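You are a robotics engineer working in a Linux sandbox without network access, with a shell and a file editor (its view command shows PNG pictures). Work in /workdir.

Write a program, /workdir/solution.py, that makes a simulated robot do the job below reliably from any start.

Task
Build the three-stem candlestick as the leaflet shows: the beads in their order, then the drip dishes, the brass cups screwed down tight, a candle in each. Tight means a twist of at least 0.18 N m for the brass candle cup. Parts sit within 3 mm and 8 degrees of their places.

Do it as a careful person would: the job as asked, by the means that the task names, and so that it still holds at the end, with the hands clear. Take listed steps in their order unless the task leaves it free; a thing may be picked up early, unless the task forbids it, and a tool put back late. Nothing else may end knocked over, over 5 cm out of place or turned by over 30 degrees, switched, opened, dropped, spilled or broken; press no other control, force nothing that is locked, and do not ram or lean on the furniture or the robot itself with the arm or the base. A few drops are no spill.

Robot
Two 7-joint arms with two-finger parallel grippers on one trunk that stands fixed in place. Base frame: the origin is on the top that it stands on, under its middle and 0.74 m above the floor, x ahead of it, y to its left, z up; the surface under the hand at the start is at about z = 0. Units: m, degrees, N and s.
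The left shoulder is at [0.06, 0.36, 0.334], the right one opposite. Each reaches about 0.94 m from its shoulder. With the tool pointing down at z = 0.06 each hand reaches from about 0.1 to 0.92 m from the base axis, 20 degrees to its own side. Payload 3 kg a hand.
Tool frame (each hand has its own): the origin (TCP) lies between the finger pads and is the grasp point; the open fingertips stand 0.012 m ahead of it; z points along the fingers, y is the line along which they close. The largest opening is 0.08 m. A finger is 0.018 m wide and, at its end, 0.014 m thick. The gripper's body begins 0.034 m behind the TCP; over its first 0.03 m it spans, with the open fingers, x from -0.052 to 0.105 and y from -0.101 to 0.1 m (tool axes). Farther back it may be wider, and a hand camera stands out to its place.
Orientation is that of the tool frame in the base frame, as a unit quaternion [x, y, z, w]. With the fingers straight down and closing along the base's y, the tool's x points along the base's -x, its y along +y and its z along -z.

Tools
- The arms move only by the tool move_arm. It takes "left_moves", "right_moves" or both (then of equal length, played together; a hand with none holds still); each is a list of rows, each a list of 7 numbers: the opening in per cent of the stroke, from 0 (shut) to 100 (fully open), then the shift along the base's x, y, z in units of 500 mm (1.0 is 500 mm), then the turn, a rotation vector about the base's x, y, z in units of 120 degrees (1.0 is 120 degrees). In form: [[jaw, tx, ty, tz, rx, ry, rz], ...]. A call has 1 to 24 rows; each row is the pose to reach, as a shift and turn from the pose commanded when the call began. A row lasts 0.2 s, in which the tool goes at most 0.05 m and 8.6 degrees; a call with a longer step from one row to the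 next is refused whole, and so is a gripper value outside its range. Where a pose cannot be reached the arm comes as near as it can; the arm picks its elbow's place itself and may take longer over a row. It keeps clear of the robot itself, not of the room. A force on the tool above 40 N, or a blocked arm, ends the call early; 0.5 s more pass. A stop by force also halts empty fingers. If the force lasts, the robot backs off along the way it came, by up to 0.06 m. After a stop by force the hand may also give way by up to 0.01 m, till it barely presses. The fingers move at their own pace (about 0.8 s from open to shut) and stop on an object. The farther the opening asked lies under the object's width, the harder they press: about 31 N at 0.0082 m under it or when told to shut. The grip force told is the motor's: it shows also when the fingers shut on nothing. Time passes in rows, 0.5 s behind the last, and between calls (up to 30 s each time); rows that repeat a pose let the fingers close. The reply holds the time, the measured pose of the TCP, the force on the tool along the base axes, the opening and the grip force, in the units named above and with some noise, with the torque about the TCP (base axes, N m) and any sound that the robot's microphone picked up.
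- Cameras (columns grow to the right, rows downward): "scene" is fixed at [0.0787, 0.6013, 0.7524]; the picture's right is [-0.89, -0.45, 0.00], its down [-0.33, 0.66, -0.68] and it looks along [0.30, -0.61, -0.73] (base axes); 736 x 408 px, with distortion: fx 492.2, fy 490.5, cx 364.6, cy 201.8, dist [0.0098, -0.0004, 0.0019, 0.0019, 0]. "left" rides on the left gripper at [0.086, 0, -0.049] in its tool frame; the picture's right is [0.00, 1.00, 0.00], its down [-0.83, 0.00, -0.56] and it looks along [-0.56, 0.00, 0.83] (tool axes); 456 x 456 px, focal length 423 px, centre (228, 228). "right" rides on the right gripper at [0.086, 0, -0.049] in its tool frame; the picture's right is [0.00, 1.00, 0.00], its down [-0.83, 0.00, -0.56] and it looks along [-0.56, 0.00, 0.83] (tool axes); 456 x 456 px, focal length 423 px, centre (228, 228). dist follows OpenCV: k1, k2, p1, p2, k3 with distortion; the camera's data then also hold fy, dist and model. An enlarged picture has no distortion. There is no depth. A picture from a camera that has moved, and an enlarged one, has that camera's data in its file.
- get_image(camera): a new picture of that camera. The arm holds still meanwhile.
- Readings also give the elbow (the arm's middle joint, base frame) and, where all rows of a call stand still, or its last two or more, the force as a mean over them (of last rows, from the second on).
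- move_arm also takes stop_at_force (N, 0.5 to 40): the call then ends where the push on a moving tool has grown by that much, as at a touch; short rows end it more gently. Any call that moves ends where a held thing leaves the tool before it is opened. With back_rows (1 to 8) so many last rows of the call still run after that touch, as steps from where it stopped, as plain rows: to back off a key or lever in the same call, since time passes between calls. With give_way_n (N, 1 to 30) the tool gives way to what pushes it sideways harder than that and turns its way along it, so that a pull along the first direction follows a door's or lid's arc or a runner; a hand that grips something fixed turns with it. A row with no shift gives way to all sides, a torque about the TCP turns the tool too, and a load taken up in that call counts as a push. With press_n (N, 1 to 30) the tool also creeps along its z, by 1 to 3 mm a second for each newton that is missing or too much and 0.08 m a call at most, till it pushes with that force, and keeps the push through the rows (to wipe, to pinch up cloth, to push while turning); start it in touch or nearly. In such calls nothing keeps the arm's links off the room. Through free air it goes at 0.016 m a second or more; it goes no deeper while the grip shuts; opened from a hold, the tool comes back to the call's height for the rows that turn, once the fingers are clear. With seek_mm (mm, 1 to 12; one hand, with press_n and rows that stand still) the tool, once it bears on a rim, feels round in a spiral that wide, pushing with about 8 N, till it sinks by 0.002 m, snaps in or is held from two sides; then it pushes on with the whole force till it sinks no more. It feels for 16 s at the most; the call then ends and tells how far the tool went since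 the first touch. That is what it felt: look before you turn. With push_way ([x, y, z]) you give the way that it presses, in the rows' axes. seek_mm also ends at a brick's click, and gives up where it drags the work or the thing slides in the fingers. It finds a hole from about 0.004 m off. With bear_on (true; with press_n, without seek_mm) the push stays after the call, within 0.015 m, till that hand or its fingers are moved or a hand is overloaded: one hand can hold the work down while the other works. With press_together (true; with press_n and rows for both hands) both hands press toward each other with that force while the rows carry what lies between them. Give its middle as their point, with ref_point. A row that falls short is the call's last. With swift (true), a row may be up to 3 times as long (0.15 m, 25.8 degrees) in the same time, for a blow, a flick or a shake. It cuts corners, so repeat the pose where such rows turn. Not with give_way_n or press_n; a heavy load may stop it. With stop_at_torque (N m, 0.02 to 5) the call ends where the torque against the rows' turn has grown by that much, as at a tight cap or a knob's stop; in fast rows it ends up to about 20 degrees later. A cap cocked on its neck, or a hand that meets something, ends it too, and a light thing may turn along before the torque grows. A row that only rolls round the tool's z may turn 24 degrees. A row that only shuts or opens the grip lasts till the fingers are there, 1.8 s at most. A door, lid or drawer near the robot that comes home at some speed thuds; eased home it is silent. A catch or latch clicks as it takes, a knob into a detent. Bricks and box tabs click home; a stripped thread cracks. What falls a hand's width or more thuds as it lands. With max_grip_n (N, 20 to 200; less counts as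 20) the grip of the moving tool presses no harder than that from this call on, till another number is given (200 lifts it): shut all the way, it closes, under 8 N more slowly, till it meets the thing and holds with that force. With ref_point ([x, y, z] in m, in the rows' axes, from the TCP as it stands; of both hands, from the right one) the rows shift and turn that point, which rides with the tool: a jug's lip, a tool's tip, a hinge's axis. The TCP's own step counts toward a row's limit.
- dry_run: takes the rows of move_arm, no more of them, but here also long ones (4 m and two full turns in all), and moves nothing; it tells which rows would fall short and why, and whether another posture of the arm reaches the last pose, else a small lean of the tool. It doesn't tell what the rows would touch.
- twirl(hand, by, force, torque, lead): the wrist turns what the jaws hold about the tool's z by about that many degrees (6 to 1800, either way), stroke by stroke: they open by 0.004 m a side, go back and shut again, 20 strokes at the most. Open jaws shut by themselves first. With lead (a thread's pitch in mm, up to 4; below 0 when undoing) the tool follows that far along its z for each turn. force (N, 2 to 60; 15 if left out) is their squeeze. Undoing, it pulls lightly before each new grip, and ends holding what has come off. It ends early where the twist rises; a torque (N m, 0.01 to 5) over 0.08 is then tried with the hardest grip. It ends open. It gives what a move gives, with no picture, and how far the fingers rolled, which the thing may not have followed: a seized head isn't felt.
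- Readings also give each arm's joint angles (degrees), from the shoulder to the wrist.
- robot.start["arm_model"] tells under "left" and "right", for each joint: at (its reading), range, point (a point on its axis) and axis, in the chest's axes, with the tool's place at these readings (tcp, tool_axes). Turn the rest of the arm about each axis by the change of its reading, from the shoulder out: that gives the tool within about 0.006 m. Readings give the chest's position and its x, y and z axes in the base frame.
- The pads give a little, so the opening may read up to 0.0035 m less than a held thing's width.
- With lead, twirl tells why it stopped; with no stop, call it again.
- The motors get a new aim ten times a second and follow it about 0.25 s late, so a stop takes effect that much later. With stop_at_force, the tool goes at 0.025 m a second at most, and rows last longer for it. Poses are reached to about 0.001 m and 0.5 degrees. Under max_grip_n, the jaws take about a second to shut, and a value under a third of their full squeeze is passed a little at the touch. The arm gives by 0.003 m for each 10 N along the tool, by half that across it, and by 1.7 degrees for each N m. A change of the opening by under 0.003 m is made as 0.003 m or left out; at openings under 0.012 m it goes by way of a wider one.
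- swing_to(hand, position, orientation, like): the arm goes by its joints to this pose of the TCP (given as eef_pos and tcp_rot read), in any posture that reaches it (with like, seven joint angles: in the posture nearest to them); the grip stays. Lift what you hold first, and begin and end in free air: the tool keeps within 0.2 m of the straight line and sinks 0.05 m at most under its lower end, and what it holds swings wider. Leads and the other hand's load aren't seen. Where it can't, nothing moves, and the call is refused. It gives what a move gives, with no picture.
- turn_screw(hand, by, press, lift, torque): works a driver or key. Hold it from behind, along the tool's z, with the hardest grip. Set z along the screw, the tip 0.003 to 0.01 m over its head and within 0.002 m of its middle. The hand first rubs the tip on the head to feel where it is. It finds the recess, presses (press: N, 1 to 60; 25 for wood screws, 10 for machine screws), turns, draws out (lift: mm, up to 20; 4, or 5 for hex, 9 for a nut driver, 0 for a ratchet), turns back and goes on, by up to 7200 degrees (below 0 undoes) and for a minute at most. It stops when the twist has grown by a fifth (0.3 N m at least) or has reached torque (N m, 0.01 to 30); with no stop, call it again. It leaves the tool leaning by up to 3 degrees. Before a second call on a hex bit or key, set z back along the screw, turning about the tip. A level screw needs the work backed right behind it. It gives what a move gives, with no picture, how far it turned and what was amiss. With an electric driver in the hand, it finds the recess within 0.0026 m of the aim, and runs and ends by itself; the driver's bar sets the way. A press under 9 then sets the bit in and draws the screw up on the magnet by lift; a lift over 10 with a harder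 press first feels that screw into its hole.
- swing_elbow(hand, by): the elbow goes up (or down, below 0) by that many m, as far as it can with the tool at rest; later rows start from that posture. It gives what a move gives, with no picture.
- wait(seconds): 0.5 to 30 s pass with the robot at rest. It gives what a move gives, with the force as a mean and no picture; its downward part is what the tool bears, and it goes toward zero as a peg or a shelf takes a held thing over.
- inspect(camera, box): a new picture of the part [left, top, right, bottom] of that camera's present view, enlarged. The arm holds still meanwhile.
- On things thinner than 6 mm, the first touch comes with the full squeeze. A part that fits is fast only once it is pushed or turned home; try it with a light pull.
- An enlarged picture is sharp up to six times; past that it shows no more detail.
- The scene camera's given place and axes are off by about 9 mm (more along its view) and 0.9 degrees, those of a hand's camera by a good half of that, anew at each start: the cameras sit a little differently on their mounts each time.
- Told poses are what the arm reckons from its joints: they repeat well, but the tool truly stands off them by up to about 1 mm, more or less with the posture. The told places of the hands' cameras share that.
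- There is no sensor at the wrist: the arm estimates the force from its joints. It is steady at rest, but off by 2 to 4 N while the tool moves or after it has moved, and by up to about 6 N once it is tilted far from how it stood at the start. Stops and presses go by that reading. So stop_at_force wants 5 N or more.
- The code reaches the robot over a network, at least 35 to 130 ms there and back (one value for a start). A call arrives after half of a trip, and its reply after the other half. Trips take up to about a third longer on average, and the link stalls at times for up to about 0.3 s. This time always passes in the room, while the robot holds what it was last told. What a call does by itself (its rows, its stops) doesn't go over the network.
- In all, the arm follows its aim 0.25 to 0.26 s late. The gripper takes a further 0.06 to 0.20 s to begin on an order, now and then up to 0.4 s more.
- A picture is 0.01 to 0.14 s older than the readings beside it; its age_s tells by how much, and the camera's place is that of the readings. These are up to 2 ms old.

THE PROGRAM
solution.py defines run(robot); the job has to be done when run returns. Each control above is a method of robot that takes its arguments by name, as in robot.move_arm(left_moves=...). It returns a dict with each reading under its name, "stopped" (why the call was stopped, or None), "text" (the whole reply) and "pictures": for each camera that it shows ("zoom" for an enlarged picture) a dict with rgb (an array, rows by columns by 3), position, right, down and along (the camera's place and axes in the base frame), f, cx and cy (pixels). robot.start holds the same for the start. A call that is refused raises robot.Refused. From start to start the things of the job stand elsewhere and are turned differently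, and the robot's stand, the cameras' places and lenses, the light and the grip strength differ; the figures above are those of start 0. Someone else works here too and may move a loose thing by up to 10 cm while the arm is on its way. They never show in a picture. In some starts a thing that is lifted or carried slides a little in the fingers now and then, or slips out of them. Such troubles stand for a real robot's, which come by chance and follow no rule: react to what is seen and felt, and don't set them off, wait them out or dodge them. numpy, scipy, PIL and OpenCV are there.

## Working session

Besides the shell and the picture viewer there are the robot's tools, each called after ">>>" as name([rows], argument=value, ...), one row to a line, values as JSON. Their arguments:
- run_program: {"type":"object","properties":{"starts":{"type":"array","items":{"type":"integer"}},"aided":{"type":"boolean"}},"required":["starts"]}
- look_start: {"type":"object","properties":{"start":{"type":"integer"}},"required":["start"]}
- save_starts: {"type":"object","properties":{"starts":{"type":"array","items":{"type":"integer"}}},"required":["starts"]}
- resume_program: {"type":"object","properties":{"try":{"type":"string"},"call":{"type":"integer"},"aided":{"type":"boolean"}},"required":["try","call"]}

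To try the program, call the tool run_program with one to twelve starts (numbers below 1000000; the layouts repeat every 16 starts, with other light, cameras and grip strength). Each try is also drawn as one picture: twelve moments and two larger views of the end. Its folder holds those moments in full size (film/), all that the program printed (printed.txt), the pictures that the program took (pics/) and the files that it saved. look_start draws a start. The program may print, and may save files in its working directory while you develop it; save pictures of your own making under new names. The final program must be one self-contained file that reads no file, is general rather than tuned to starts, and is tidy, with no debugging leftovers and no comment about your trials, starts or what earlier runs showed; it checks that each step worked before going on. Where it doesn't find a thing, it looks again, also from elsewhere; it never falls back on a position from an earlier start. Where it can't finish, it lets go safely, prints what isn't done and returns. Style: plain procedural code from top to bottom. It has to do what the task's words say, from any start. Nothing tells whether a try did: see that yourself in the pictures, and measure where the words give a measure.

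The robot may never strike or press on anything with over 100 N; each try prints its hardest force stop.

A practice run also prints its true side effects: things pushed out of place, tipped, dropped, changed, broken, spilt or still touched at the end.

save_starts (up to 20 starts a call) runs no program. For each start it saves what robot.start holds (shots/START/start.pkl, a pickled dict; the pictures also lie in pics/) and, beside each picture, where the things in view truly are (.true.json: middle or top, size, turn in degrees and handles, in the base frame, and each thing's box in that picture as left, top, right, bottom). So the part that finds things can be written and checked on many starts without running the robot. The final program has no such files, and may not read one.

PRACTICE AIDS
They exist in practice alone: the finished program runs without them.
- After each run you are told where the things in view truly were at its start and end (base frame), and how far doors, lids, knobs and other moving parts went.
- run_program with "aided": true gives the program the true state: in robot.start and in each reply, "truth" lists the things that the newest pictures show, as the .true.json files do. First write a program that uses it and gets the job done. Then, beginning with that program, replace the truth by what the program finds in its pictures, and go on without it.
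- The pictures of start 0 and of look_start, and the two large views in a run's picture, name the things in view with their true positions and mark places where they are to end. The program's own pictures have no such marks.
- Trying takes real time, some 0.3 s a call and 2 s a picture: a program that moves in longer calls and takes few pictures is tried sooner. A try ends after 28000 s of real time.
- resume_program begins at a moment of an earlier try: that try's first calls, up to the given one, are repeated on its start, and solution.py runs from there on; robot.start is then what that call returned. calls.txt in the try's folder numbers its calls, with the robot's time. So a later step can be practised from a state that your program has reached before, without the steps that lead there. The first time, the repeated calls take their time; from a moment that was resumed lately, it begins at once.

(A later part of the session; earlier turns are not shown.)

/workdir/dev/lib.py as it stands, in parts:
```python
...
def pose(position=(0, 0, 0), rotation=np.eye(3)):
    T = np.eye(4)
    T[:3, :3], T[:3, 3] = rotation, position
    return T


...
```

>>> run_program(starts=[0,2,3,5], aided=true)

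```text
start 0: the program ran to its end; ended at 1918 s after 1129 calls; force stops 0; side effects: none; picture: runs/033_start0/film.png
truly, at the start (base frame, m): green barrel bead middle [0.434, 0.318, 0.029], turned -92.0 degrees; blue round bead middle [0.467, 0.07, 0.028], turned 14.0 degrees; drip dish middle [0.275, 0.049, 0.02], turned 88.0 degrees; purple spindle bead middle [0.361, 0.172, 0.028], turned 43.0 degrees; yellow drum bead middle [0.367, -0.29, 0.027], turned -1.0 degrees; orange disc bead middle [0.368, 0.26, 0.023], turned -157.0 degrees; drip dish middle [0.196, 0.159, 0.012], turned -102.0 degrees; green barrel bead middle [0.472, -0.106, 0.029], turned -157.0 degrees; blue round bead middle [0.489, 0.162, 0.028], turned 164.0 degrees; drip dish middle [0.246, -0.119, 0.02], turned -80.0 degrees; red candle middle [0.28, -0.175, 0.053], turned -90.0 degrees; red candle middle [0.28, -0.225, 0.053], turned -90.0 degrees; red candle middle [0.28, -0.275, 0.053], turned -90.0 degrees; brass candle cup middle [0.293, 0.155, 0.026], turned 0.0 degrees; brass candle cup middle [0.278, 0.204, 0.026], turned -4.0 degrees; brass candle cup middle [0.189, 0.288, 0.014], turned 58.0 degrees
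truly, at the end (base frame, m): green barrel bead middle [0.384, 0.09, 0.059], turned -116.0 degrees; blue round bead middle [0.383, -0.089, 0.092], turned 104.0 degrees; drip dish middle [0.384, 0.09, 0.116], turned 47.0 degrees; purple spindle bead middle [0.384, 0.0, 0.058], turned 42.0 degrees; yellow drum bead middle [0.384, -0.001, 0.089], turned 39.0 degrees; orange disc bead middle [0.384, 0.0, 0.115], turned -108.0 degrees; drip dish middle [0.384, 0.0, 0.134], turned -37.0 degrees; green barrel bead middle [0.384, -0.09, 0.059], turned 123.0 degrees; blue round bead middle [0.384, 0.09, 0.092], turned 41.0 degrees; drip dish middle [0.384, -0.091, 0.116], turned 70.0 degrees; red candle middle [0.28, -0.175, 0.053], turned -90.0 degrees; red candle middle [0.28, -0.225, 0.053], turned -90.0 degrees; red candle middle [0.28, -0.275, 0.053], turned -90.0 degrees; brass candle cup middle [0.384, -0.09, 0.131], turned -84.0 degrees; brass candle cup middle [0.384, 0.09, 0.131], turned -79.0 degrees; brass candle cup middle [0.189, 0.288, 0.014], turned 58.0 degrees
ndidate dish [0.3455, 0.0662, 0.069] [-0.9932, 0.0365, -0.111] -0.1835
   [1886.3] candidate dish [0.2904, 0.3341, 0.0256] [0.0299, 0.9335, -0.3574] -0.3303
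   [1886.3] candidate dish [0.1799, 0.2159, 0.027] [-0.314, -0.9415, -0.1222] -0.3072
   [1886.3] candidate dish [0.1816, 0.1111, 0.027] [0.9543, 0.1342, -0.2671] -0.3334
   [1886.3] candidate dish [0.3034, 0.4537, 0.027] [-0.8988, -0.406, 0.1654] -0.3055
   [1886.3] candidate dish [0.1989, 0.2175, 0.0185] [-0.9518, 0.0316, -0.3052] -0.3035
   [1886.3] candidate dish [0.3756, 0.4571, 0.027] [-0.86, -0.4545, -0.2318] -0.3135
   [1886.3] candidate dish [0.2905, 0.6935, 0.0259] [0.0085, 0.9819, 0.189] -0.1457
   [1886.3] candidate dish [0.3798, 0.6881, 0.027] [-0.394, -0.9067, 0.1506] -0.2046
   [1886.3] candidate dish [0.4443, 0.6799, 0.0258] [0.4045, 0.0092, -0.9145] -0.2658
   [1886.3] candidate dish [0.3041, 0.3377, 0.0258] [0.0337, 0.8112, -0.5838] -0.3662
   [1886.3] candidate dish [0.2981, 0.4675, 0.027] [0.312, 0.9482, -0.059] -0.3124
   [1886.3] candidate dish [0.3908, 0.4972, 0.0247] [-0.6349, 0.7354, 0.237] -0.282
   [1886.3] candidate dish [0.2454, 0.5699, 0.027] [-0.6026, -0.7976, -0.0249] -0.2736
   [1886.3] candidate dish [0.3973, 0.3557, 0.027] [0.9614, -0.2415, -0.1316] -0.3208
   [1886.3] candidate dish [0.1013, 0.6992, 0.0183] [-0.0029, 0.8714, 0.4906] -0.1131
   [1886.3] candidate dish [0.3345, 0.3344, 0.0256] [-0.0269, 0.9265, -0.3753] -0.3179
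   [1886.3] candidate dish [0.4857, 0.5984, 0.0247] [0.5142, 0.7608, 0.396] -0.2751
   [1886.3] candidate dish [0.1926, -0.0747, 0.027] [-0.9049, -0.2091, -0.3707] -0.3387
   [1886.3] candidate dish [-0.0418, 0.0728, 0.0182] [-0.9167, 0.014, 0.3994] -0.1448
   [1886.3] candidate dish [-0.0437, 0.1685, 0.0135] [-0.932, 0.0021, 0.3625] -0.1494
   [1886.3] candidate dish [0.1754, -0.0232, 0.027] [0.2399, -0.967, -0.0858] -0.3327
   [1886.3] candidate dish [0.178, 0.1273, 0.027] [-0.2806, 0.9597, 0.0139] -0.3393
   [1886.3] candidate dish [0.3946, -0.0508, 0.0691] [0.999, -0.0451, 0.0031] -0.1605
   [1886.3] candidate dish [0.3147, -0.3384, 0.026] [-0.0363, -0.7983, -0.6012] -0.322
   [1886.3] candidate dish [0.1979, -0.0727, 0.0185] [-0.9449, 0.0355, -0.3254] -0.3256
   [1886.3] candidate dish [0.2608, -0.6771, 0.027] [0.9973, -0.0311, 0.0665] -0.1794
   [1886.3] == advance cup 1 call 1126
cup for stem 2: no cup part is to be found within reach
not done: cup on stem 2
not done: candle on stem 1
not done: candle on stem 3
not done: candle on stem 2

start 2: the program ran to its end; ended at 1605 s after 897 calls; force stops 0; side effects: none; picture: runs/033_start2/film.png
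truly, at the start (base frame, m): green barrel bead middle [0.485, 0.258, 0.029], turned 21.0 degrees; blue round bead middle [0.483, -0.131, 0.028], turned -158.0 degrees; drip dish middle [0.217, 0.094, 0.02], turned 36.0 degrees; purple spindle bead middle [0.385, 0.178, 0.028], turned -118.0 degrees; yellow drum bead middle [0.415, -0.313, 0.027], turned -163.0 degrees; orange disc bead middle [0.374, 0.31, 0.023], turned -173.0 degrees; drip dish middle [0.236, 0.0, 0.02], turned -113.0 degrees; green barrel bead middle [0.518, -0.024, 0.018], turned 90.0 degrees; blue round bead middle [0.527, 0.164, 0.02], turned -55.0 degrees; drip dish middle [0.172, -0.174, 0.008], turned 127.0 degrees; red candle middle [0.28, -0.175, 0.053], turned -90.0 degrees; red candle middle [0.28, -0.225, 0.053], turned -90.0 degrees; red candle middle [0.28, -0.275, 0.053], turned -90.0 degrees; brass candle cup middle [0.313, 0.147, 0.026], turned 32.0 degrees; brass candle cup middle [0.314, 0.356, 0.017], turned 92.0 degrees; brass candle cup middle [0.227, 0.288, 0.026], turned -6.0 degrees
truly, at the end (base frame, m): green barrel bead middle [0.384, -0.091, 0.059], turned -134.0 degrees; blue round bead middle [0.384, -0.09, 0.092], turned 43.0 degrees; drip dish middle [0.382, 0.09, 0.116], turned -63.0 degrees; purple spindle bead middle [0.382, 0.0, 0.058], turned -117.0 degrees; yellow drum bead middle [0.382, -0.001, 0.089], turned -133.0 degrees; orange disc bead middle [0.382, 0.0, 0.115], turned 28.0 degrees; drip dish middle [0.383, -0.091, 0.116], turned -113.0 degrees; green barrel bead middle [0.382, 0.089, 0.059], turned -37.0 degrees; blue round bead middle [0.382, 0.09, 0.092], turned -152.0 degrees; drip dish middle [0.382, 0.0, 0.134], turned 168.0 degrees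; red candle middle [0.383, -0.09, 0.169], turned -130.0 degrees; red candle middle [0.381, 0.09, 0.169], turned 21.0 degrees; red candle middle [0.382, -0.001, 0.187], turned 40.0 degrees; brass candle cup middle [0.382, 0.09, 0.131], turned 39.0 degrees; brass candle cup middle [0.384, -0.09, 0.131], turned 113.0 degrees; brass candle cup middle [0.383, 0.0, 0.149], turned -132.0 degrees
0.4, 0.3, 0.0] 0.1227 0.3879
   [1499.0]      off truth [-0.2, 0.8, 0.0] true tilt 0
   [1504.8] grip 0.0191 [-0.4, 0.0, -0.3]
   [1504.8]      truth in hand [-0.3, 0.4, 0.3] tilt 0 expected 0.1146
   [1511.4] crown 0 cup [0.1, 0.5, 0.0] 0.6335
   [1511.4]      truth in hand [-0.5, -0.2, 0.2] tilt 0 expected 0.3622
   [1516.8] sink 0.006 stopped in row 15 (left hand): the force on the tool changed by as much as was asked; the commanded pose now lies on the row's line, as far along as the tool got [0.0, -0.2, 0.5]
   [1516.8] put on candle [0.1, 0.3, 20.0] 0.02
   [1516.8]      truth [0.383, -0.09, 0.169] -130.0 0
   [1525.7] seated candle [-0.4, 0.8, 0.0] 0.2962 0.465
   [1525.7]      off truth [0.4, 0.7, 0.0] true tilt 0
   [1525.7] == advance candle 2 call 840
   [1525.7] plan candle [0.28, -0.2244, 0.053] [0.0, 0.0, 1.0] left 0.0 0.087 2
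   [1533.8] last look candle [-0.2, -0.1, 0.0] 0.218 0.4572
   [1533.8]      off truth [-0.2, 0.5, 0.0] true tilt 0
   [1540.0] grip 0.0195 [-0.3, 0.4, -0.7]
   [1540.0]      truth in hand [-0.1, 0.1, 0.7] tilt 0 expected 0.0
   [1547.1] crown 2 cup [-1.4, 0.2, -0.0] 0.4775
   [1547.1]      truth in hand [-0.5, 0.2, 0.5] tilt 0 expected 0.1146
   [1552.5] sink 0.0068 stopped in row 16 (left hand): the force on the tool changed by as much as was asked; the commanded pose now lies on the row's line, as far along as the tool got [3.1, -0.1, 0.9]
   [1552.5] put on candle [-1.1, 0.3, 19.2] 0.02
   [1552.5]      truth [0.381, 0.09, 0.169] 21.0 1
   [1561.3] seated candle [0.0, 0.0, -0.1] 0.3237 0.4815
   [1561.3]      off truth [0.0, -0.1, -0.1] true tilt 0
   [1561.3] == advance candle 1 call 867
   [1561.3] plan candle [0.28, -0.2748, 0.053] [0.0, 0.0, 1.0] left 0.0 0.0634 1
   [1570.5] last look candle [0.0, 0.1, 0.0] 0.2861 0.4948
   [1570.5]      off truth [0.1, 0.3, 0.0] true tilt 0
   [1576.5] grip 0.0191 [-0.2, 0.8, -0.3]
   [1576.5]      truth in hand [0.0, 0.3, 0.3] tilt 0 expected 0.5127
   [1584.3] crown 1 cup [-0.1, -0.1, 0.0] 0.6075
   [1584.3]      truth in hand [0.4, -0.2, 0.7] tilt 0 expected 0.1146
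   [1589.9] sink 0.0063 stopped in row 15 (left hand): the force on the tool changed by as much as was asked; the commanded pose now lies on the row's line, as far along as the tool got [-0.3, 0.4, 0.9]
   [1589.9] put on candle [-0.7, 0.0, 19.7] 0.02
   [1589.9]      truth [0.382, 0.0, 0.187] 40.0 1
   [1598.9] seated candle [-0.4, 0.0, -0.3] 0.2431 0.4893
   [1598.9]      off truth [0.0, 1.0, -0.3] true tilt 0

start 3: the program ran to its end; ended at 851 s after 560 calls; force stops 0; side effects: none; picture: runs/033_start3/film.png
truly, at the start (base frame, m): green barrel bead middle [0.442, 0.235, 0.029], turned -147.0 degrees; blue round bead middle [0.484, 0.002, 0.028], turned -46.0 degrees; drip dish middle [0.288, 0.078, 0.02], turned -23.0 degrees; purple spindle bead middle [0.427, 0.12, 0.028], turned 109.0 degrees; yellow drum bead middle [0.445, -0.365, 0.027], turned 75.0 degrees; orange disc bead middle [0.375, 0.22, 0.023], turned -90.0 degrees; drip dish middle [0.27, -0.05, 0.02], turned -90.0 degrees; green barrel bead middle [0.526, -0.258, 0.018], turned -92.0 degrees; blue round bead middle [0.493, 0.156, 0.028], turned 3.0 degrees; drip dish middle [0.197, -0.245, 0.013], turned -167.0 degrees; red candle middle [0.28, -0.225, 0.053], turned -90.0 degrees; red candle middle [0.28, -0.275, 0.053], turned -90.0 degrees; red candle middle [0.28, -0.325, 0.053], turned -90.0 degrees; brass candle cup middle [0.186, 0.129, 0.014], turned -161.0 degrees; brass candle cup middle [0.371, 0.31, 0.014], turned -156.0 degrees; brass candle cup middle [0.319, 0.229, 0.026], turned 26.0 degrees
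truly, at the end (base frame, m): drip dish middle [0.384, 0.039, 0.116], turned -104.0 degrees; green barrel bead middle [0.385, 0.04, 0.059], turned -58.0 degrees; blue round bead middle [0.385, 0.041, 0.092], turned -18.0 degrees; brass candle cup middle [0.371, 0.31, 0.014], turned -156.0 degrees; brass candle cup middle [0.322, 0.228, 0.026], turned -24.0 degrees
7] [0.9968, -0.003, 0.0794] -0.2622
   [798.1] candidate dish [0.3462, -0.1054, 0.069] [-0.9829, -0.0191, -0.183] -0.1637
   [798.1] candidate dish [0.3463, -0.0327, 0.0689] [-0.9775, -0.0754, -0.197] -0.1539
   [798.1] candidate dish [0.1846, -0.0373, 0.027] [0.609, -0.7788, -0.1504] -0.2954
   [798.1] candidate dish [0.3492, 0.019, 0.0689] [-0.9922, 0.0939, -0.0825] -0.1276
   [798.1] candidate dish [0.3009, 0.2858, 0.0256] [0.0002, 0.9058, -0.4238] -0.3064
   [798.1] candidate dish [-0.0357, 0.0852, 0.027] [-0.9517, -0.0021, 0.3071] -0.073
   [798.1] candidate dish [-0.0363, 0.1745, 0.027] [-0.9424, 0.0016, 0.3344] -0.0752
   [798.1] candidate dish [0.0854, -0.0807, 0.027] [0.4194, -0.8989, -0.1271] -0.3089
   [798.1] candidate dish [0.3176, 0.2864, 0.0256] [-0.0209, 0.8964, -0.4428] -0.3059
   [798.1] candidate dish [0.3925, 0.4278, 0.027] [-0.8953, -0.4438, -0.0381] -0.2806
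   [798.1] candidate dish [0.2816, 0.4189, 0.027] [-0.6226, 0.7769, -0.0943] -0.3256
   [798.1] candidate dish [0.4158, 0.2883, 0.0256] [0.0184, 0.898, -0.4397] -0.2736
   [798.1] candidate dish [0.2903, 0.6415, 0.0258] [0.003, 0.9865, -0.1634] -0.2947
   [798.1] candidate dish [0.3838, 0.6437, 0.0258] [-0.2087, -0.5627, -0.7999] -0.2066
   [798.1] candidate dish [0.4481, 0.635, 0.0187] [-0.4483, 0.2673, -0.853] -0.286
   [798.1] candidate dish [0.3079, 0.3065, 0.027] [-0.9358, 0.317, -0.1544] -0.3243
   [798.1] candidate dish [0.2915, 0.4136, 0.027] [-0.7013, 0.6801, 0.2138] -0.3093
   [798.1] candidate dish [0.4219, 0.3076, 0.027] [-0.9239, -0.3772, -0.0644] -0.2932
   [798.1] candidate dish [0.0901, 0.6515, 0.0248] [0.0272, 0.9286, 0.3701] -0.1239
   [798.1] candidate dish [0.2454, 0.5172, 0.0258] [-0.5826, 0.0195, -0.8126] -0.3406
   [798.1] candidate dish [0.3943, 0.4393, 0.027] [-0.9835, 0.0995, 0.1507] -0.3009
   [798.1] candidate dish [0.3157, 0.4087, 0.027] [-0.9725, 0.2319, -0.0227] -0.3084
   [798.1] candidate dish [0.3831, 0.4152, 0.027] [0.6582, 0.7489, -0.0774] -0.2719
   [798.1] == advance dish 1 call 556
dish for stem 2: the left arm found no way
   [798.1] == recover dish 1 call 556
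dish for stem 2: the stand is not to be seen
   [821.8] == recover dish 1 call 557
dish for stem 2: the stand is not to be seen
   [831.0] == recover dish 1 call 558
dish for stem 2: the stand is not to be seen
not done: dish on stem 2
not done: cup on stem 1
not done: cup on stem 3
not done: cup on stem 2
not done: candle on stem 1
not done: candle on stem 3
not done: candle on stem 2

start 5: the program ran to its end; ended at 2024 s after 1232 calls; force stops 0; side effects: none; picture: runs/033_start5/film.png
truly, at the start (base frame, m): green barrel bead middle [0.45, 0.22, 0.029], turned -90.0 degrees; blue round bead middle [0.414, -0.227, 0.028], turned 9.0 degrees; drip dish middle [0.207, 0.137, 0.016], turned -64.0 degrees; purple spindle bead middle [0.348, 0.138, 0.028], turned 23.0 degrees; yellow drum bead middle [0.534, -0.366, 0.015], turned -86.0 degrees; orange disc bead middle [0.375, 0.22, 0.023], turned -90.0 degrees; drip dish middle [0.188, -0.218, 0.008], turned 129.0 degrees; green barrel bead middle [0.481, -0.134, 0.029], turned 65.0 degrees; blue round bead middle [0.487, 0.13, 0.028], turned -123.0 degrees; drip dish middle [0.268, -0.035, 0.02], turned -111.0 degrees; red candle middle [0.28, -0.225, 0.053], turned -90.0 degrees; red candle middle [0.28, -0.275, 0.053], turned -90.0 degrees; red candle middle [0.28, -0.325, 0.053], turned -90.0 degrees; brass candle cup middle [0.176, 0.066, 0.017], turned 169.0 degrees; brass candle cup middle [0.188, 0.34, 0.014], turned -68.0 degrees; brass candle cup middle [0.232, 0.222, 0.026], turned 82.0 degrees
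truly, at the end (base frame, m): green barrel bead middle [0.373, 0.039, 0.059], turned -129.0 degrees; blue round bead middle [0.376, -0.141, 0.092], turned 10.0 degrees; drip dish middle [0.376, -0.052, 0.134], turned 70.0 degrees; purple spindle bead middle [0.375, -0.051, 0.058], turned 52.0 degrees; yellow drum bead middle [0.375, -0.051, 0.089], turned 25.0 degrees; orange disc bead middle [0.375, -0.051, 0.115], turned -70.0 degrees; drip dish middle [0.373, 0.038, 0.116], turned 59.0 degrees; green barrel bead middle [0.376, -0.141, 0.059], turned -5.0 degrees; blue round bead middle [0.374, 0.039, 0.092], turned 167.0 degrees; drip dish middle [0.376, -0.141, 0.116], turned -120.0 degrees; red candle middle [0.28, -0.225, 0.053], turned -90.0 degrees; red candle middle [0.28, -0.275, 0.053], turned -90.0 degrees; red candle middle [0.28, -0.325, 0.053], turned -90.0 degrees; brass candle cup middle [0.376, -0.141, 0.131], turned -153.0 degrees; brass candle cup middle [0.252, 0.11, 0.026], turned -89.0 degrees; brass candle cup middle [0.374, 0.039, 0.131], turned -71.0 degrees
.9] candidate dish [0.3423, -0.1045, 0.0689] [-0.9962, 0.0206, -0.0845] -0.1786
   [1993.9] candidate dish [0.2923, 0.2871, 0.0183] [0.0702, 0.8998, -0.4306] -0.3127
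   [1993.9] candidate dish [-0.0374, 0.0824, 0.0182] [-0.9211, 0.0103, 0.3892] -0.1196
   [1993.9] candidate dish [-0.0349, 0.167, 0.0133] [-0.8453, -0.003, 0.5343] -0.1599
   [1993.9] candidate dish [0.1912, -0.0331, 0.027] [0.9712, -0.0639, -0.2296] -0.3124
   [1993.9] candidate dish [0.5535, 0.1308, 0.027] [-0.9419, 0.0495, -0.3322] -0.0086
   [1993.9] candidate dish [0.3121, 0.2867, 0.0184] [0.0047, 0.8975, -0.441] -0.3235
   [1993.9] candidate dish [0.3053, 0.4092, 0.027] [-0.9153, 0.379, -0.1362] -0.331
   [1993.9] candidate dish [0.3761, 0.4096, 0.027] [-0.9218, -0.2926, -0.2542] -0.3047
   [1993.9] candidate dish [0.2871, 0.6486, 0.0259] [-0.0191, 0.9964, 0.0827] -0.1653
   [1993.9] candidate dish [0.3719, 0.651, 0.0248] [-0.0279, 0.8895, 0.4561] -0.0925
   [1993.9] candidate dish [0.3052, 0.3096, 0.027] [0.2664, -0.9088, -0.3211] -0.3137
   [1993.9] candidate dish [0.0912, 0.6541, 0.0247] [0.0328, 0.9441, 0.3281] -0.0345
   [1993.9] candidate dish [0.2418, 0.5192, 0.0187] [-0.0132, -0.0435, -0.999] -0.3317
   [1993.9] candidate dish [0.3872, 0.444, 0.027] [-0.6893, 0.6952, 0.2038] -0.2707
   [1993.9] candidate dish [0.6086, 0.579, 0.027] [-0.9098, 0.3844, -0.1568] -0.225
   [1993.9] candidate dish [0.3678, 0.2876, 0.0184] [-0.0808, 0.879, -0.4699] -0.3104
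   [1993.9] candidate dish [0.4907, 0.5537, 0.027] [0.252, 0.9643, 0.0815] -0.2712
   [1993.9] candidate dish [0.571, 0.6509, 0.0183] [-0.0023, 0.8697, 0.4936] -0.0126
   [1993.9] candidate dish [-0.0348, 0.188, 0.0133] [-0.8442, -0.0029, 0.536] -0.1652
   [1993.9] candidate dish [0.1809, -0.0018, 0.027] [0.9628, -0.0499, -0.2655] -0.3265
   [1993.9] candidate dish [0.1807, 0.1388, 0.027] [0.7209, -0.6251, -0.2992] -0.3302
   [1993.9] candidate dish [0.1105, -0.0445, 0.027] [-0.8941, 0.4425, -0.0694] -0.3347
   [1993.9] candidate dish [0.537, -0.2513, 0.0271] [0.0673, 0.996, -0.0583] -0.1372
   [1993.9] candidate dish [0.5218, -0.3168, 0.027] [0.4313, 0.8845, -0.1779] -0.2785
   [1993.9] candidate dish [0.3233, -0.4055, 0.027] [0.9802, -0.1939, -0.0413] -0.2685
   [1993.9] == advance cup 1 call 1228
   [1993.9] plan cup [0.2527, 0.1102, 0.0254] [-1.0, -0.0068, -0.0] left -42.0 1.3253 None
cup for stem 2: the left arm found no way
not done: cup on stem 2
not done: candle on stem 1
not done: candle on stem 3
not done: candle on stem 2
```

```bash
cd /workdir; cat > dev/show.sh <<'E'
#!/bin/bash
# show.sh run from_t to_t
awk -v a=${2:-0} -v b=${3:-99999} '{ if (match($0,/^   \[[0-9.]+\]/)) t=substr($0,5,RLENGTH-5)+0; if (t>=a && t<=b) print }' runs/$1/printed.txt | grep -v "candidate\|crown\| end " | sed 's/the commanded pose.*got//; s/the force on the tool changed by as much as was asked/FORCE/' | cut -c1-200
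E
cat > dev/brief.sh <<'E'
#!/bin/bash
for r in "$@"; do echo "#### $r"; grep -v "^   \[" runs/$r/printed.txt | cut -c1-170 | uniq -c; grep "SOUND" runs/$r/printed.txt | head; done
E
chmod +x dev/*.sh; dev/brief.sh 033_start0 033_start2 033_start3 033_start5; for s in 0 2 3 5; do echo; grep -h "plan \|NEWPOS\|^[a-z]" runs/033_start$s/printed.txt | cut -c1-140 | uniq | head -70; done
```

```text
#### 033_start0
      1 orange for stem 2: stopped while lifting a part: stopped in row 4 (left hand): the held thing left the tool; the commanded pose is now the measured one
      1 strokes: 6
      1 strokes: 4
      1 stopped: the twist at the wrist rose to the torque asked for
      1 strokes: 6
      1 strokes: 5
      1 stopped: the twist at the wrist rose to the torque asked for
      9 cup for stem 2: no cup part is to be found within reach
      1 not done: cup on stem 2
      1 not done: candle on stem 1
      1 not done: candle on stem 3
      1 not done: candle on stem 2
#### 033_start2
      1 strokes: 6
      1 strokes: 5
      1 stopped: the twist at the wrist rose to the torque asked for
      1 strokes: 6
      1 strokes: 4
      1 stopped: the twist at the wrist rose to the torque asked for
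      1 strokes: 6
      1 strokes: 5
      1 stopped: the twist at the wrist rose to the torque asked for
#### 033_start3
      1 dish for stem 2: the fingers did not close on the dish part as they should
      4 dish for stem 2: the stand is not to be seen
      1 dish for stem 2: the left arm found no way
      3 dish for stem 2: the stand is not to be seen
      1 not done: dish on stem 2
      1 not done: cup on stem 1
      1 not done: cup on stem 3
      1 not done: cup on stem 2
      1 not done: candle on stem 1
      1 not done: candle on stem 3
      1 not done: candle on stem 2
#### 033_start5
      1 strokes: 6
      1 strokes: 4
      1 stopped: the twist at the wrist rose to the torque asked for
      1 cup for stem 1: the cup part does not sit on its stem as it should
      1 strokes: 6
      1 strokes: 5
      1 stopped: the twist at the wrist rose to the torque asked for
      9 cup for stem 2: the left arm found no way
      1 not done: cup on stem 2
      1 not done: candle on stem 1
      1 not done: candle on stem 3
      1 not done: candle on stem 2

   [275.1] plan green [0.4704, -0.1063, 0.029] [0.0, 0.0, 1.0] left 0.0 0.0512 0
   [303.2] NEWPOS 242 green barrel bead [0.385, -0.09, 0.059] 123.0 0
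   [311.8] plan green [0.4334, 0.3182, 0.0287] [0.0021, 0.0203, 0.9998] left 0.0 0.1802 2
   [336.8] NEWPOS 270 green barrel bead [0.385, 0.09, 0.059] -116.0 0
   [344.5] plan purple [0.3606, 0.1724, 0.028] [0.0, 0.0, 1.0] left 0.0 0.2461 1
   [372.4] NEWPOS 299 purple spindle bead [0.385, 0.0, 0.058] 42.0 0
   [380.6] plan blue [0.4662, 0.0705, 0.028] [0.0, 0.0, 1.0] left 0.0 0.4812 0
   [416.6] plan blue [0.4884, 0.1626, 0.0278] [0.0145, 0.0007, 0.9999] left 0.0 0.109 2
   [453.5] plan yellow [0.3654, -0.2902, 0.027] [0.0, 0.0, 1.0] left 0.0 0.0738 1
   [487.2] plan orange [0.3673, 0.2603, 0.023] [0.0, 0.0, 1.0] left 0.0 0.4871 1
orange for stem 2: stopped while lifting a part: stopped in row 4 (left hand): the held thing left the tool; the commanded pose is now the m
   [581.5] plan orange [0.3649, 0.261, 0.023] [0.0, 0.0, 1.0] right 0.0 0.0684 1
   [615.0] plan dish [0.2447, -0.1193, 0.02] [0.0, 0.0, 1.0] left 0.0 1.4095 0
   [659.5] plan dish [0.2746, 0.0494, 0.02] [0.0, 0.0, 1.0] left 0.0 0.1871 2
   [694.4] plan dish [0.1957, 0.1588, 0.0134] [-0.3338, -0.0065, 0.9426] right -20.0 1.6576 None
   [733.5] NEWPOS 561 drip dish [0.407, 0.218, 0.02] -84.0 0
   [742.2] plan dish [0.4064, 0.2181, 0.02] [0.0, 0.0, 1.0] right 0.0 0.4627 1
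   [771.8] plan cup [0.2925, 0.1553, 0.0254] [-0.4416, -0.8972, 0.0] right 130.0 5.2651 None
   [771.8] plan cup [0.2773, 0.2042, 0.0254] [-0.9818, -0.1899, 0.0] right -90.0 5.6184 None
   [804.5] NEWPOS 615 brass candle cup [0.448, -0.281, 0.026] -50.0 90
   [825.5] plan cup [0.4455, -0.2821, 0.0254] [-0.761, -0.6488, 0.0] right 58.0 2.1437 None
   [892.3] plan cup [0.4448, -0.2836, 0.029] [0.0, 0.0, 1.0] left 0.0 2.0352 0
strokes: 6
strokes: 4
stopped: the twist at the wrist rose to the torque asked for
   [1042.1] plan cup [0.2773, 0.2042, 0.0254] [-0.9818, -0.1899, 0.0] right -42.0 2.6959 None
   [1086.7] NEWPOS 720 brass candle cup [0.446, -0.223, 0.029] -32.0 0
   [1107.1] plan cup [0.4442, -0.2232, 0.029] [0.0, 0.0, 1.0] left 0.0 2.0537 2
strokes: 6
strokes: 5
stopped: the twist at the wrist rose to the torque asked for
cup for stem 2: no cup part is to be found within reach
not done: cup on stem 2
not done: candle on stem 1
not done: candle on stem 3
not done: candle on stem 2

   [284.0] plan green [0.4847, 0.2589, 0.029] [0.0, 0.0, 1.0] left 0.0 0.0516 0
   [312.6] NEWPOS 239 green barrel bead [0.385, -0.09, 0.059] -135.0 0
   [320.4] plan green [0.5182, -0.0236, 0.018] [1.0, 0.0082, 0.0] left -90.0 4.642 None
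   [346.2] NEWPOS 265 green barrel bead [0.411, -0.202, 0.03] 50.0 90
   [357.3] plan green [0.4112, -0.2012, 0.03] [-0.7686, 0.6397, 0.0] right -42.0 2.9493 None
   [399.2] NEWPOS 294 green barrel bead [0.452, -0.241, 0.029] -167.0 0
   [420.0] plan green [0.452, -0.2404, 0.029] [0.0, 0.0, 1.0] left 0.0 0.0976 2
   [446.8] NEWPOS 324 green barrel bead [0.385, 0.09, 0.059] -37.0 0
   [455.9] plan purple [0.3848, 0.1786, 0.028] [0.0, 0.0, 1.0] left 0.0 0.1676 1
   [485.1] NEWPOS 352 purple spindle bead [0.385, 0.001, 0.058] -118.0 0
   [494.2] plan blue [0.4826, -0.1305, 0.028] [0.0, 0.0, 1.0] left 0.0 0.0934 0
   [535.2] plan blue [0.5271, 0.164, 0.0202] [-0.909, -0.0403, 0.4149] left -35.0 2.2061 None
   [566.4] NEWPOS 408 blue round bead [0.451, 0.22, 0.028] -13.0 180
   [586.8] plan blue [0.4502, 0.2208, 0.028] [0.0, 0.0, 1.0] right 0.0 0.1045 2
   [621.7] plan yellow [0.4151, -0.3127, 0.027] [0.0, 0.0, 1.0] right 0.0 0.2212 1
   [659.0] plan orange [0.3738, 0.3106, 0.023] [0.0, 0.0, 1.0] right 0.0 0.0797 1
   [693.8] plan dish [0.2358, 0.0005, 0.02] [0.0, 0.0, 1.0] right 0.0 0.1389 0
   [728.3] plan dish [0.2168, 0.0946, 0.02] [0.0, 0.0, 1.0] right 0.0 0.0698 2
   [761.3] plan dish [0.172, -0.1738, 0.008] [0.0, 0.0, 1.0] left 0.0 1.1685 1
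   [804.4] plan cup [0.3135, 0.3566, 0.017] [0.0, 0.0, 1.0] right 0.0 2.7939 0
strokes: 6
strokes: 5
stopped: the twist at the wrist rose to the torque asked for
   [977.2] plan cup [0.3128, 0.1477, 0.0254] [0.2987, -0.9544, -0.0] right -105.0 1.5912 None
   [1009.4] NEWPOS 644 brass candle cup [0.252, 0.12, 0.026] -70.0 90
   [1023.6] plan cup [0.2513, 0.1209, 0.0254] [-0.9382, -0.346, 0.0] right 70.0 2.7685 None
   [1054.1] NEWPOS 671 brass candle cup [0.451, -0.223, 0.029] -90.0 0
   [1074.7] plan cup [0.4511, -0.2229, 0.029] [0.0, 0.0, 1.0] left 0.0 2.0552 2
strokes: 6
strokes: 4
stopped: the twist at the wrist rose to the torque asked for
   [1229.1] plan cup [0.2265, 0.2885, 0.0254] [-0.8146, -0.58, 0.0] left 140.0 1.8005 None
   [1255.1] NEWPOS 734 brass candle cup [0.312, 0.22, 0.026] -70.0 90
   [1274.8] plan cup [0.3116, 0.221, 0.0254] [-0.9377, -0.3475, 0.0] right -42.0 1.6137 None
   [1309.0] NEWPOS 764 brass candle cup [0.411, -0.221, 0.029] -35.0 0
   [1329.7] plan cup [0.4116, -0.2207, 0.029] [0.0, 0.0, 1.0] left 0.0 2.0204 1
strokes: 6
strokes: 5
stopped: the twist at the wrist rose to the torque asked for
   [1489.9] plan candle [0.2803, -0.1745, 0.053] [0.0, 0.0, 1.0] left 0.0 0.052 0
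   [1525.7] plan candle [0.28, -0.2244, 0.053] [0.0, 0.0, 1.0] left 0.0 0.087 2
   [1561.3] plan candle [0.28, -0.2748, 0.053] [0.0, 0.0, 1.0] left 0.0 0.0634 1

   [277.9] plan green [0.4417, 0.2349, 0.029] [0.0, 0.0, 1.0] left 0.0 0.0947 0
   [309.8] NEWPOS 241 green barrel bead [0.385, -0.141, 0.059] 53.0 0
   [317.5] plan green [0.525, -0.2573, 0.018] [-0.9997, 0.0246, 0.0] right -48.0 3.9138 None
   [357.4] NEWPOS 270 green barrel bead [0.453, -0.252, 0.029] 152.0 180
   [378.2] plan green [0.4528, -0.2515, 0.029] [0.0, 0.0, 1.0] left 0.0 0.0772 2
   [405.9] NEWPOS 301 green barrel bead [0.385, 0.04, 0.059] -58.0 180
   [414.8] plan purple [0.4268, 0.12, 0.028] [0.0, 0.0, 1.0] left 0.0 0.053 1
   [441.3] NEWPOS 329 purple spindle bead [0.385, -0.05, 0.058] 179.0 0
   [450.0] plan blue [0.4836, 0.002, 0.028] [0.0, 0.0, 1.0] left 0.0 0.3992 0
   [483.1] plan blue [0.4928, 0.1561, 0.0279] [0.0252, -0.0038, 0.9997] left 0.0 0.0846 2
   [515.9] plan yellow [0.4448, -0.3641, 0.027] [0.0, 0.0, 1.0] right 0.0 0.8339 1
   [556.8] plan orange [0.375, 0.2199, 0.023] [0.0, 0.0, 1.0] right 0.0 0.0723 1
   [590.4] plan dish [0.2696, -0.0495, 0.02] [0.0, 0.0, 1.0] right 0.0 0.2465 0
   [623.9] plan dish [0.2878, 0.0779, 0.02] [0.0, 0.0, 1.0] right 0.0 0.053 2
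   [656.2] plan dish [0.1976, -0.2446, 0.014] [-0.373, -0.0066, 0.9278] left 20.0 3.2866 None
dish for stem 2: the fingers did not close on the dish part as they should
dish for stem 2: the stand is not to be seen
dish for stem 2: the left arm found no way
dish for stem 2: the stand is not to be seen
not done: dish on stem 2
not done: cup on stem 1
not done: cup on stem 3
not done: cup on stem 2
not done: candle on stem 1
not done: candle on stem 3
not done: candle on stem 2

   [287.1] plan green [0.4811, -0.1334, 0.029] [0.0, 0.0, 1.0] left 0.0 0.0611 0
   [316.9] NEWPOS 241 green barrel bead [0.385, -0.141, 0.059] -6.0 0
   [325.3] plan green [0.4508, 0.22, 0.029] [0.0, 0.0, 1.0] left 0.0 0.0782 2
   [351.6] NEWPOS 269 green barrel bead [0.385, 0.04, 0.059] -130.0 0
   [360.1] plan purple [0.3485, 0.1383, 0.028] [0.0, 0.0, 1.0] left 0.0 0.2004 1
   [389.4] NEWPOS 298 purple spindle bead [0.385, -0.05, 0.058] 51.0 0
   [398.1] plan blue [0.4142, -0.2266, 0.028] [0.0, 0.0, 1.0] left 0.0 0.1076 0
   [435.2] plan blue [0.4877, 0.13, 0.028] [0.0, 0.0, 1.0] left 0.0 0.0849 2
   [470.6] plan yellow [0.5343, -0.3661, 0.015] [0.9977, 0.0676, 0.0] right 70.0 3.1699 None
   [505.3] NEWPOS 381 yellow drum bead [0.395, -0.335, 0.027] -117.0 180
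   [526.0] plan yellow [0.3951, -0.3348, 0.027] [0.0, 0.0, 1.0] left 0.0 0.0912 1
   [565.3] plan orange [0.3757, 0.2202, 0.023] [0.0, 0.0, 1.0] left 0.0 0.2918 1
   [599.5] plan dish [0.2682, -0.0348, 0.02] [0.0, 0.0, 1.0] left 0.0 0.0674 0
   [634.8] plan dish [0.1878, -0.2185, 0.008] [0.0, 0.0, 1.0] left 0.0 0.1028 2
   [672.3] plan dish [0.2076, 0.1374, 0.0163] [-0.538, -0.0019, 0.843] left 0.0 4.1044 1
   [710.0] plan cup [0.1766, 0.0661, 0.017] [0.0, 0.0, 1.0] left 0.0 2.5603 0
   [751.0] NEWPOS 550 green barrel bead [0.375, 0.038, 0.059] -129.0 0
   [751.0] NEWPOS 550 purple spindle bead [0.377, -0.052, 0.058] 52.0 0
   [751.0] NEWPOS 550 green barrel bead [0.378, -0.142, 0.059] -5.0 0
strokes: 6
strokes: 4
stopped: the twist at the wrist rose to the torque asked for
cup for stem 1: the cup part does not sit on its stem as it should
   [911.1] plan cup [0.2326, 0.2225, 0.0254] [0.132, -0.9912, 0.0] left -42.0 0.8449 None
   [940.3] NEWPOS 613 brass candle cup [0.414, 0.19, 0.029] 7.0 0
   [960.7] plan cup [0.4134, 0.1896, 0.029] [0.0, 0.0, 1.0] right 0.0 2.0153 2
strokes: 6
strokes: 5
stopped: the twist at the wrist rose to the torque asked for
   [1121.8] plan cup [0.1888, 0.3407, 0.0134] [-0.9273, -0.3742, 0.0] right -120.0 1.5783 None
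   [1152.2] NEWPOS 676 brass candle cup [0.352, 0.17, 0.026] -70.0 90
   [1163.8] plan cup [0.3525, 0.1705, 0.0254] [-0.9399, -0.3414, -0.0] right 105.0 1.2397 None
   [1190.9] NEWPOS 703 brass candle cup [0.252, 0.11, 0.026] -89.0 90
   [1201.6] plan cup [0.2527, 0.1102, 0.0254] [-1.0, -0.0068, -0.0] left -42.0 2.0253 None
cup for stem 2: the left arm found no way
   [1267.6] plan cup [0.2527, 0.1102, 0.0254] [-1.0, -0.0068, -0.0] left -42.0 1.3253 None
cup for stem 2: the left arm found no way
   [1352.9] plan cup [0.2527, 0.1102, 0.0254] [-1.0, -0.0068, -0.0] left -42.0 1.3253 None
cup for stem 2: the left arm found no way
   [1462.7] plan cup [0.2527, 0.1102, 0.0254] [-1.0, -0.0068, -0.0] left -42.0 1.3253 None
cup for stem 2: the left arm found no way
   [1575.8] plan cup [0.2527, 0.1102, 0.0254] [-1.0, -0.0068, -0.0] left -42.0 1.3253 None
cup for stem 2: the left arm found no way
   [1690.7] plan cup [0.2527, 0.1102, 0.0254] [-1.0, -0.0068, -0.0] left -42.0 1.3253 None
cup for stem 2: the left arm found no way
   [1795.2] plan cup [0.2527, 0.1102, 0.0254] [-1.0, -0.0068, -0.0] left -42.0 1.3253 None
cup for stem 2: the left arm found no way
   [1893.5] plan cup [0.2527, 0.1102, 0.0254] [-1.0, -0.0068, -0.0] left -42.0 1.3253 None
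cup for stem 2: the left arm found no way
   [1993.9] plan cup [0.2527, 0.1102, 0.0254] [-1.0, -0.0068, -0.0] left -42.0 1.3253 None
cup for stem 2: the left arm found no way
not done: cup on stem 2
not done: candle on stem 1
not done: candle on stem 3
not done: candle on stem 2
```

```bash
cd /workdir && dev/show.sh 033_start0 100 280 | grep -A1 "cup"; dev/show.sh 033_start0 1250 1500 | head -40; grep "candidate cup\|candidate yellow" runs/033_start0/printed.txt | head -30
```

```text
   [137.5] study right cup [0.292, 0.1555, 0.0254] [-0.4541, -0.8909, 0.0] 0.6716 False
   [143.7]      off truth [-0.5, 0.3, -0.6] true tilt 90
   [143.7] study right cup [0.2925, 0.1553, 0.0254] [-0.4416, -0.8972, 0.0] 0.711 True
   [149.0]      off truth [0.2, -0.3, 1.4] true tilt 19
--
   [176.7] study right cup [0.2772, 0.2041, 0.0254] [-0.9798, -0.2, 0.0] 0.7016 False
   [183.9]      off truth [-0.7, 0.2, -0.6] true tilt 90
   [183.9] study right cup [0.2773, 0.2042, 0.0254] [-0.9818, -0.1899, 0.0] 0.7261 True
   [187.5]      off truth [-1.3, -0.1, 0.0] true tilt 0
--
   [196.2] study right cup [0.188, 0.2885, 0.0134] [0.5086, 0.861, -0.0] 0.3788 False
   [201.5]      off truth [-0.7, 0.1, -0.6] true tilt 90
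   [201.5] study right cup [0.1883, 0.2881, 0.0134] [-0.5188, -0.8549, 0.0] 0.5329 True
   [206.2]      off truth [-0.3, 0.2, -0.1] true tilt 0
   [1254.5] twirl [0.384, 0.0891, 0.1439] fingers rolled: 389.0
strokes: 5
stopped: the twist at the wrist rose to the torque asked for
   [1254.5]      truth [0.384, 0.09, 0.131] -79.0 0
   [1263.1] seated cup [0.4, -0.6, 0.1] 0.5318 0.6289
   [1263.1]      off truth [-0.7, -0.4, 0.1] true tilt 0
   [1266.4] == advance cup 1 call 769
cup for stem 2: no cup part is to be found within reach
   [1266.4] == recover cup 1 call 769
   [1295.3] == advance cup 1 call 791
cup for stem 2: no cup part is to be found within reach
   [1295.3] == recover cup 1 call 791
   [1363.4] == advance cup 1 call 838
cup for stem 2: no cup part is to be found within reach
   [1363.4] == recover cup 1 call 838
   [1451.0] == advance cup 1 call 886
cup for stem 2: no cup part is to be found within reach
   [1451.0] == recover cup 1 call 886
   [62.7] candidate cup [0.2749, 0.2026, 0.0252] [-0.9888, -0.1488, 0.0137] 0.1491
   [62.7] candidate cup [0.2905, 0.1536, 0.0252] [0.4657, 0.8848, 0.0128] 0.1244
   [62.7] candidate yellow [0.3637, -0.2905, 0.0263] [-0.0405, -0.0246, 0.9989] 0.2847
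   [62.7] candidate cup [0.1868, 0.2876, 0.0131] [-0.5574, -0.8289, -0.0472] 0.1206
   [557.9] candidate cup [0.2759, 0.2012, 0.0255] [0.9938, 0.1111, 0.0057] 0.1525
   [557.9] candidate cup [0.2927, 0.1539, 0.0254] [0.4695, 0.8829, 0.0065] 0.1544
   [557.9] candidate cup [0.1863, 0.2881, 0.0139] [-0.5463, -0.8375, -0.0156] 0.1821
   [1295.3] candidate cup [0.186, 0.2886, 0.0134] [-0.5324, -0.8443, -0.06] 0.088
   [1363.4] candidate cup [0.1864, 0.2877, 0.0163] [-0.5523, -0.833, -0.0334] 0.1041
   [1451.0] candidate cup [0.1863, 0.2877, 0.0145] [-0.5549, -0.8313, -0.0305] 0.1131
   [1540.6] candidate cup [0.1862, 0.288, 0.0146] [-0.5524, -0.8328, -0.0362] 0.1074
   [1629.2] candidate cup [0.1862, 0.2874, 0.0163] [-0.5502, -0.8347, -0.0234] 0.1018
   [1716.3] candidate cup [0.1863, 0.2877, 0.0147] [-0.5467, -0.8366, -0.0365] 0.1124
   [1801.0] candidate cup [0.1864, 0.2878, 0.0145] [-0.5455, -0.837, -0.0419] 0.1132
   [1886.3] candidate cup [0.1864, 0.2876, 0.0165] [-0.5468, -0.8363, -0.0404] 0.1011
```

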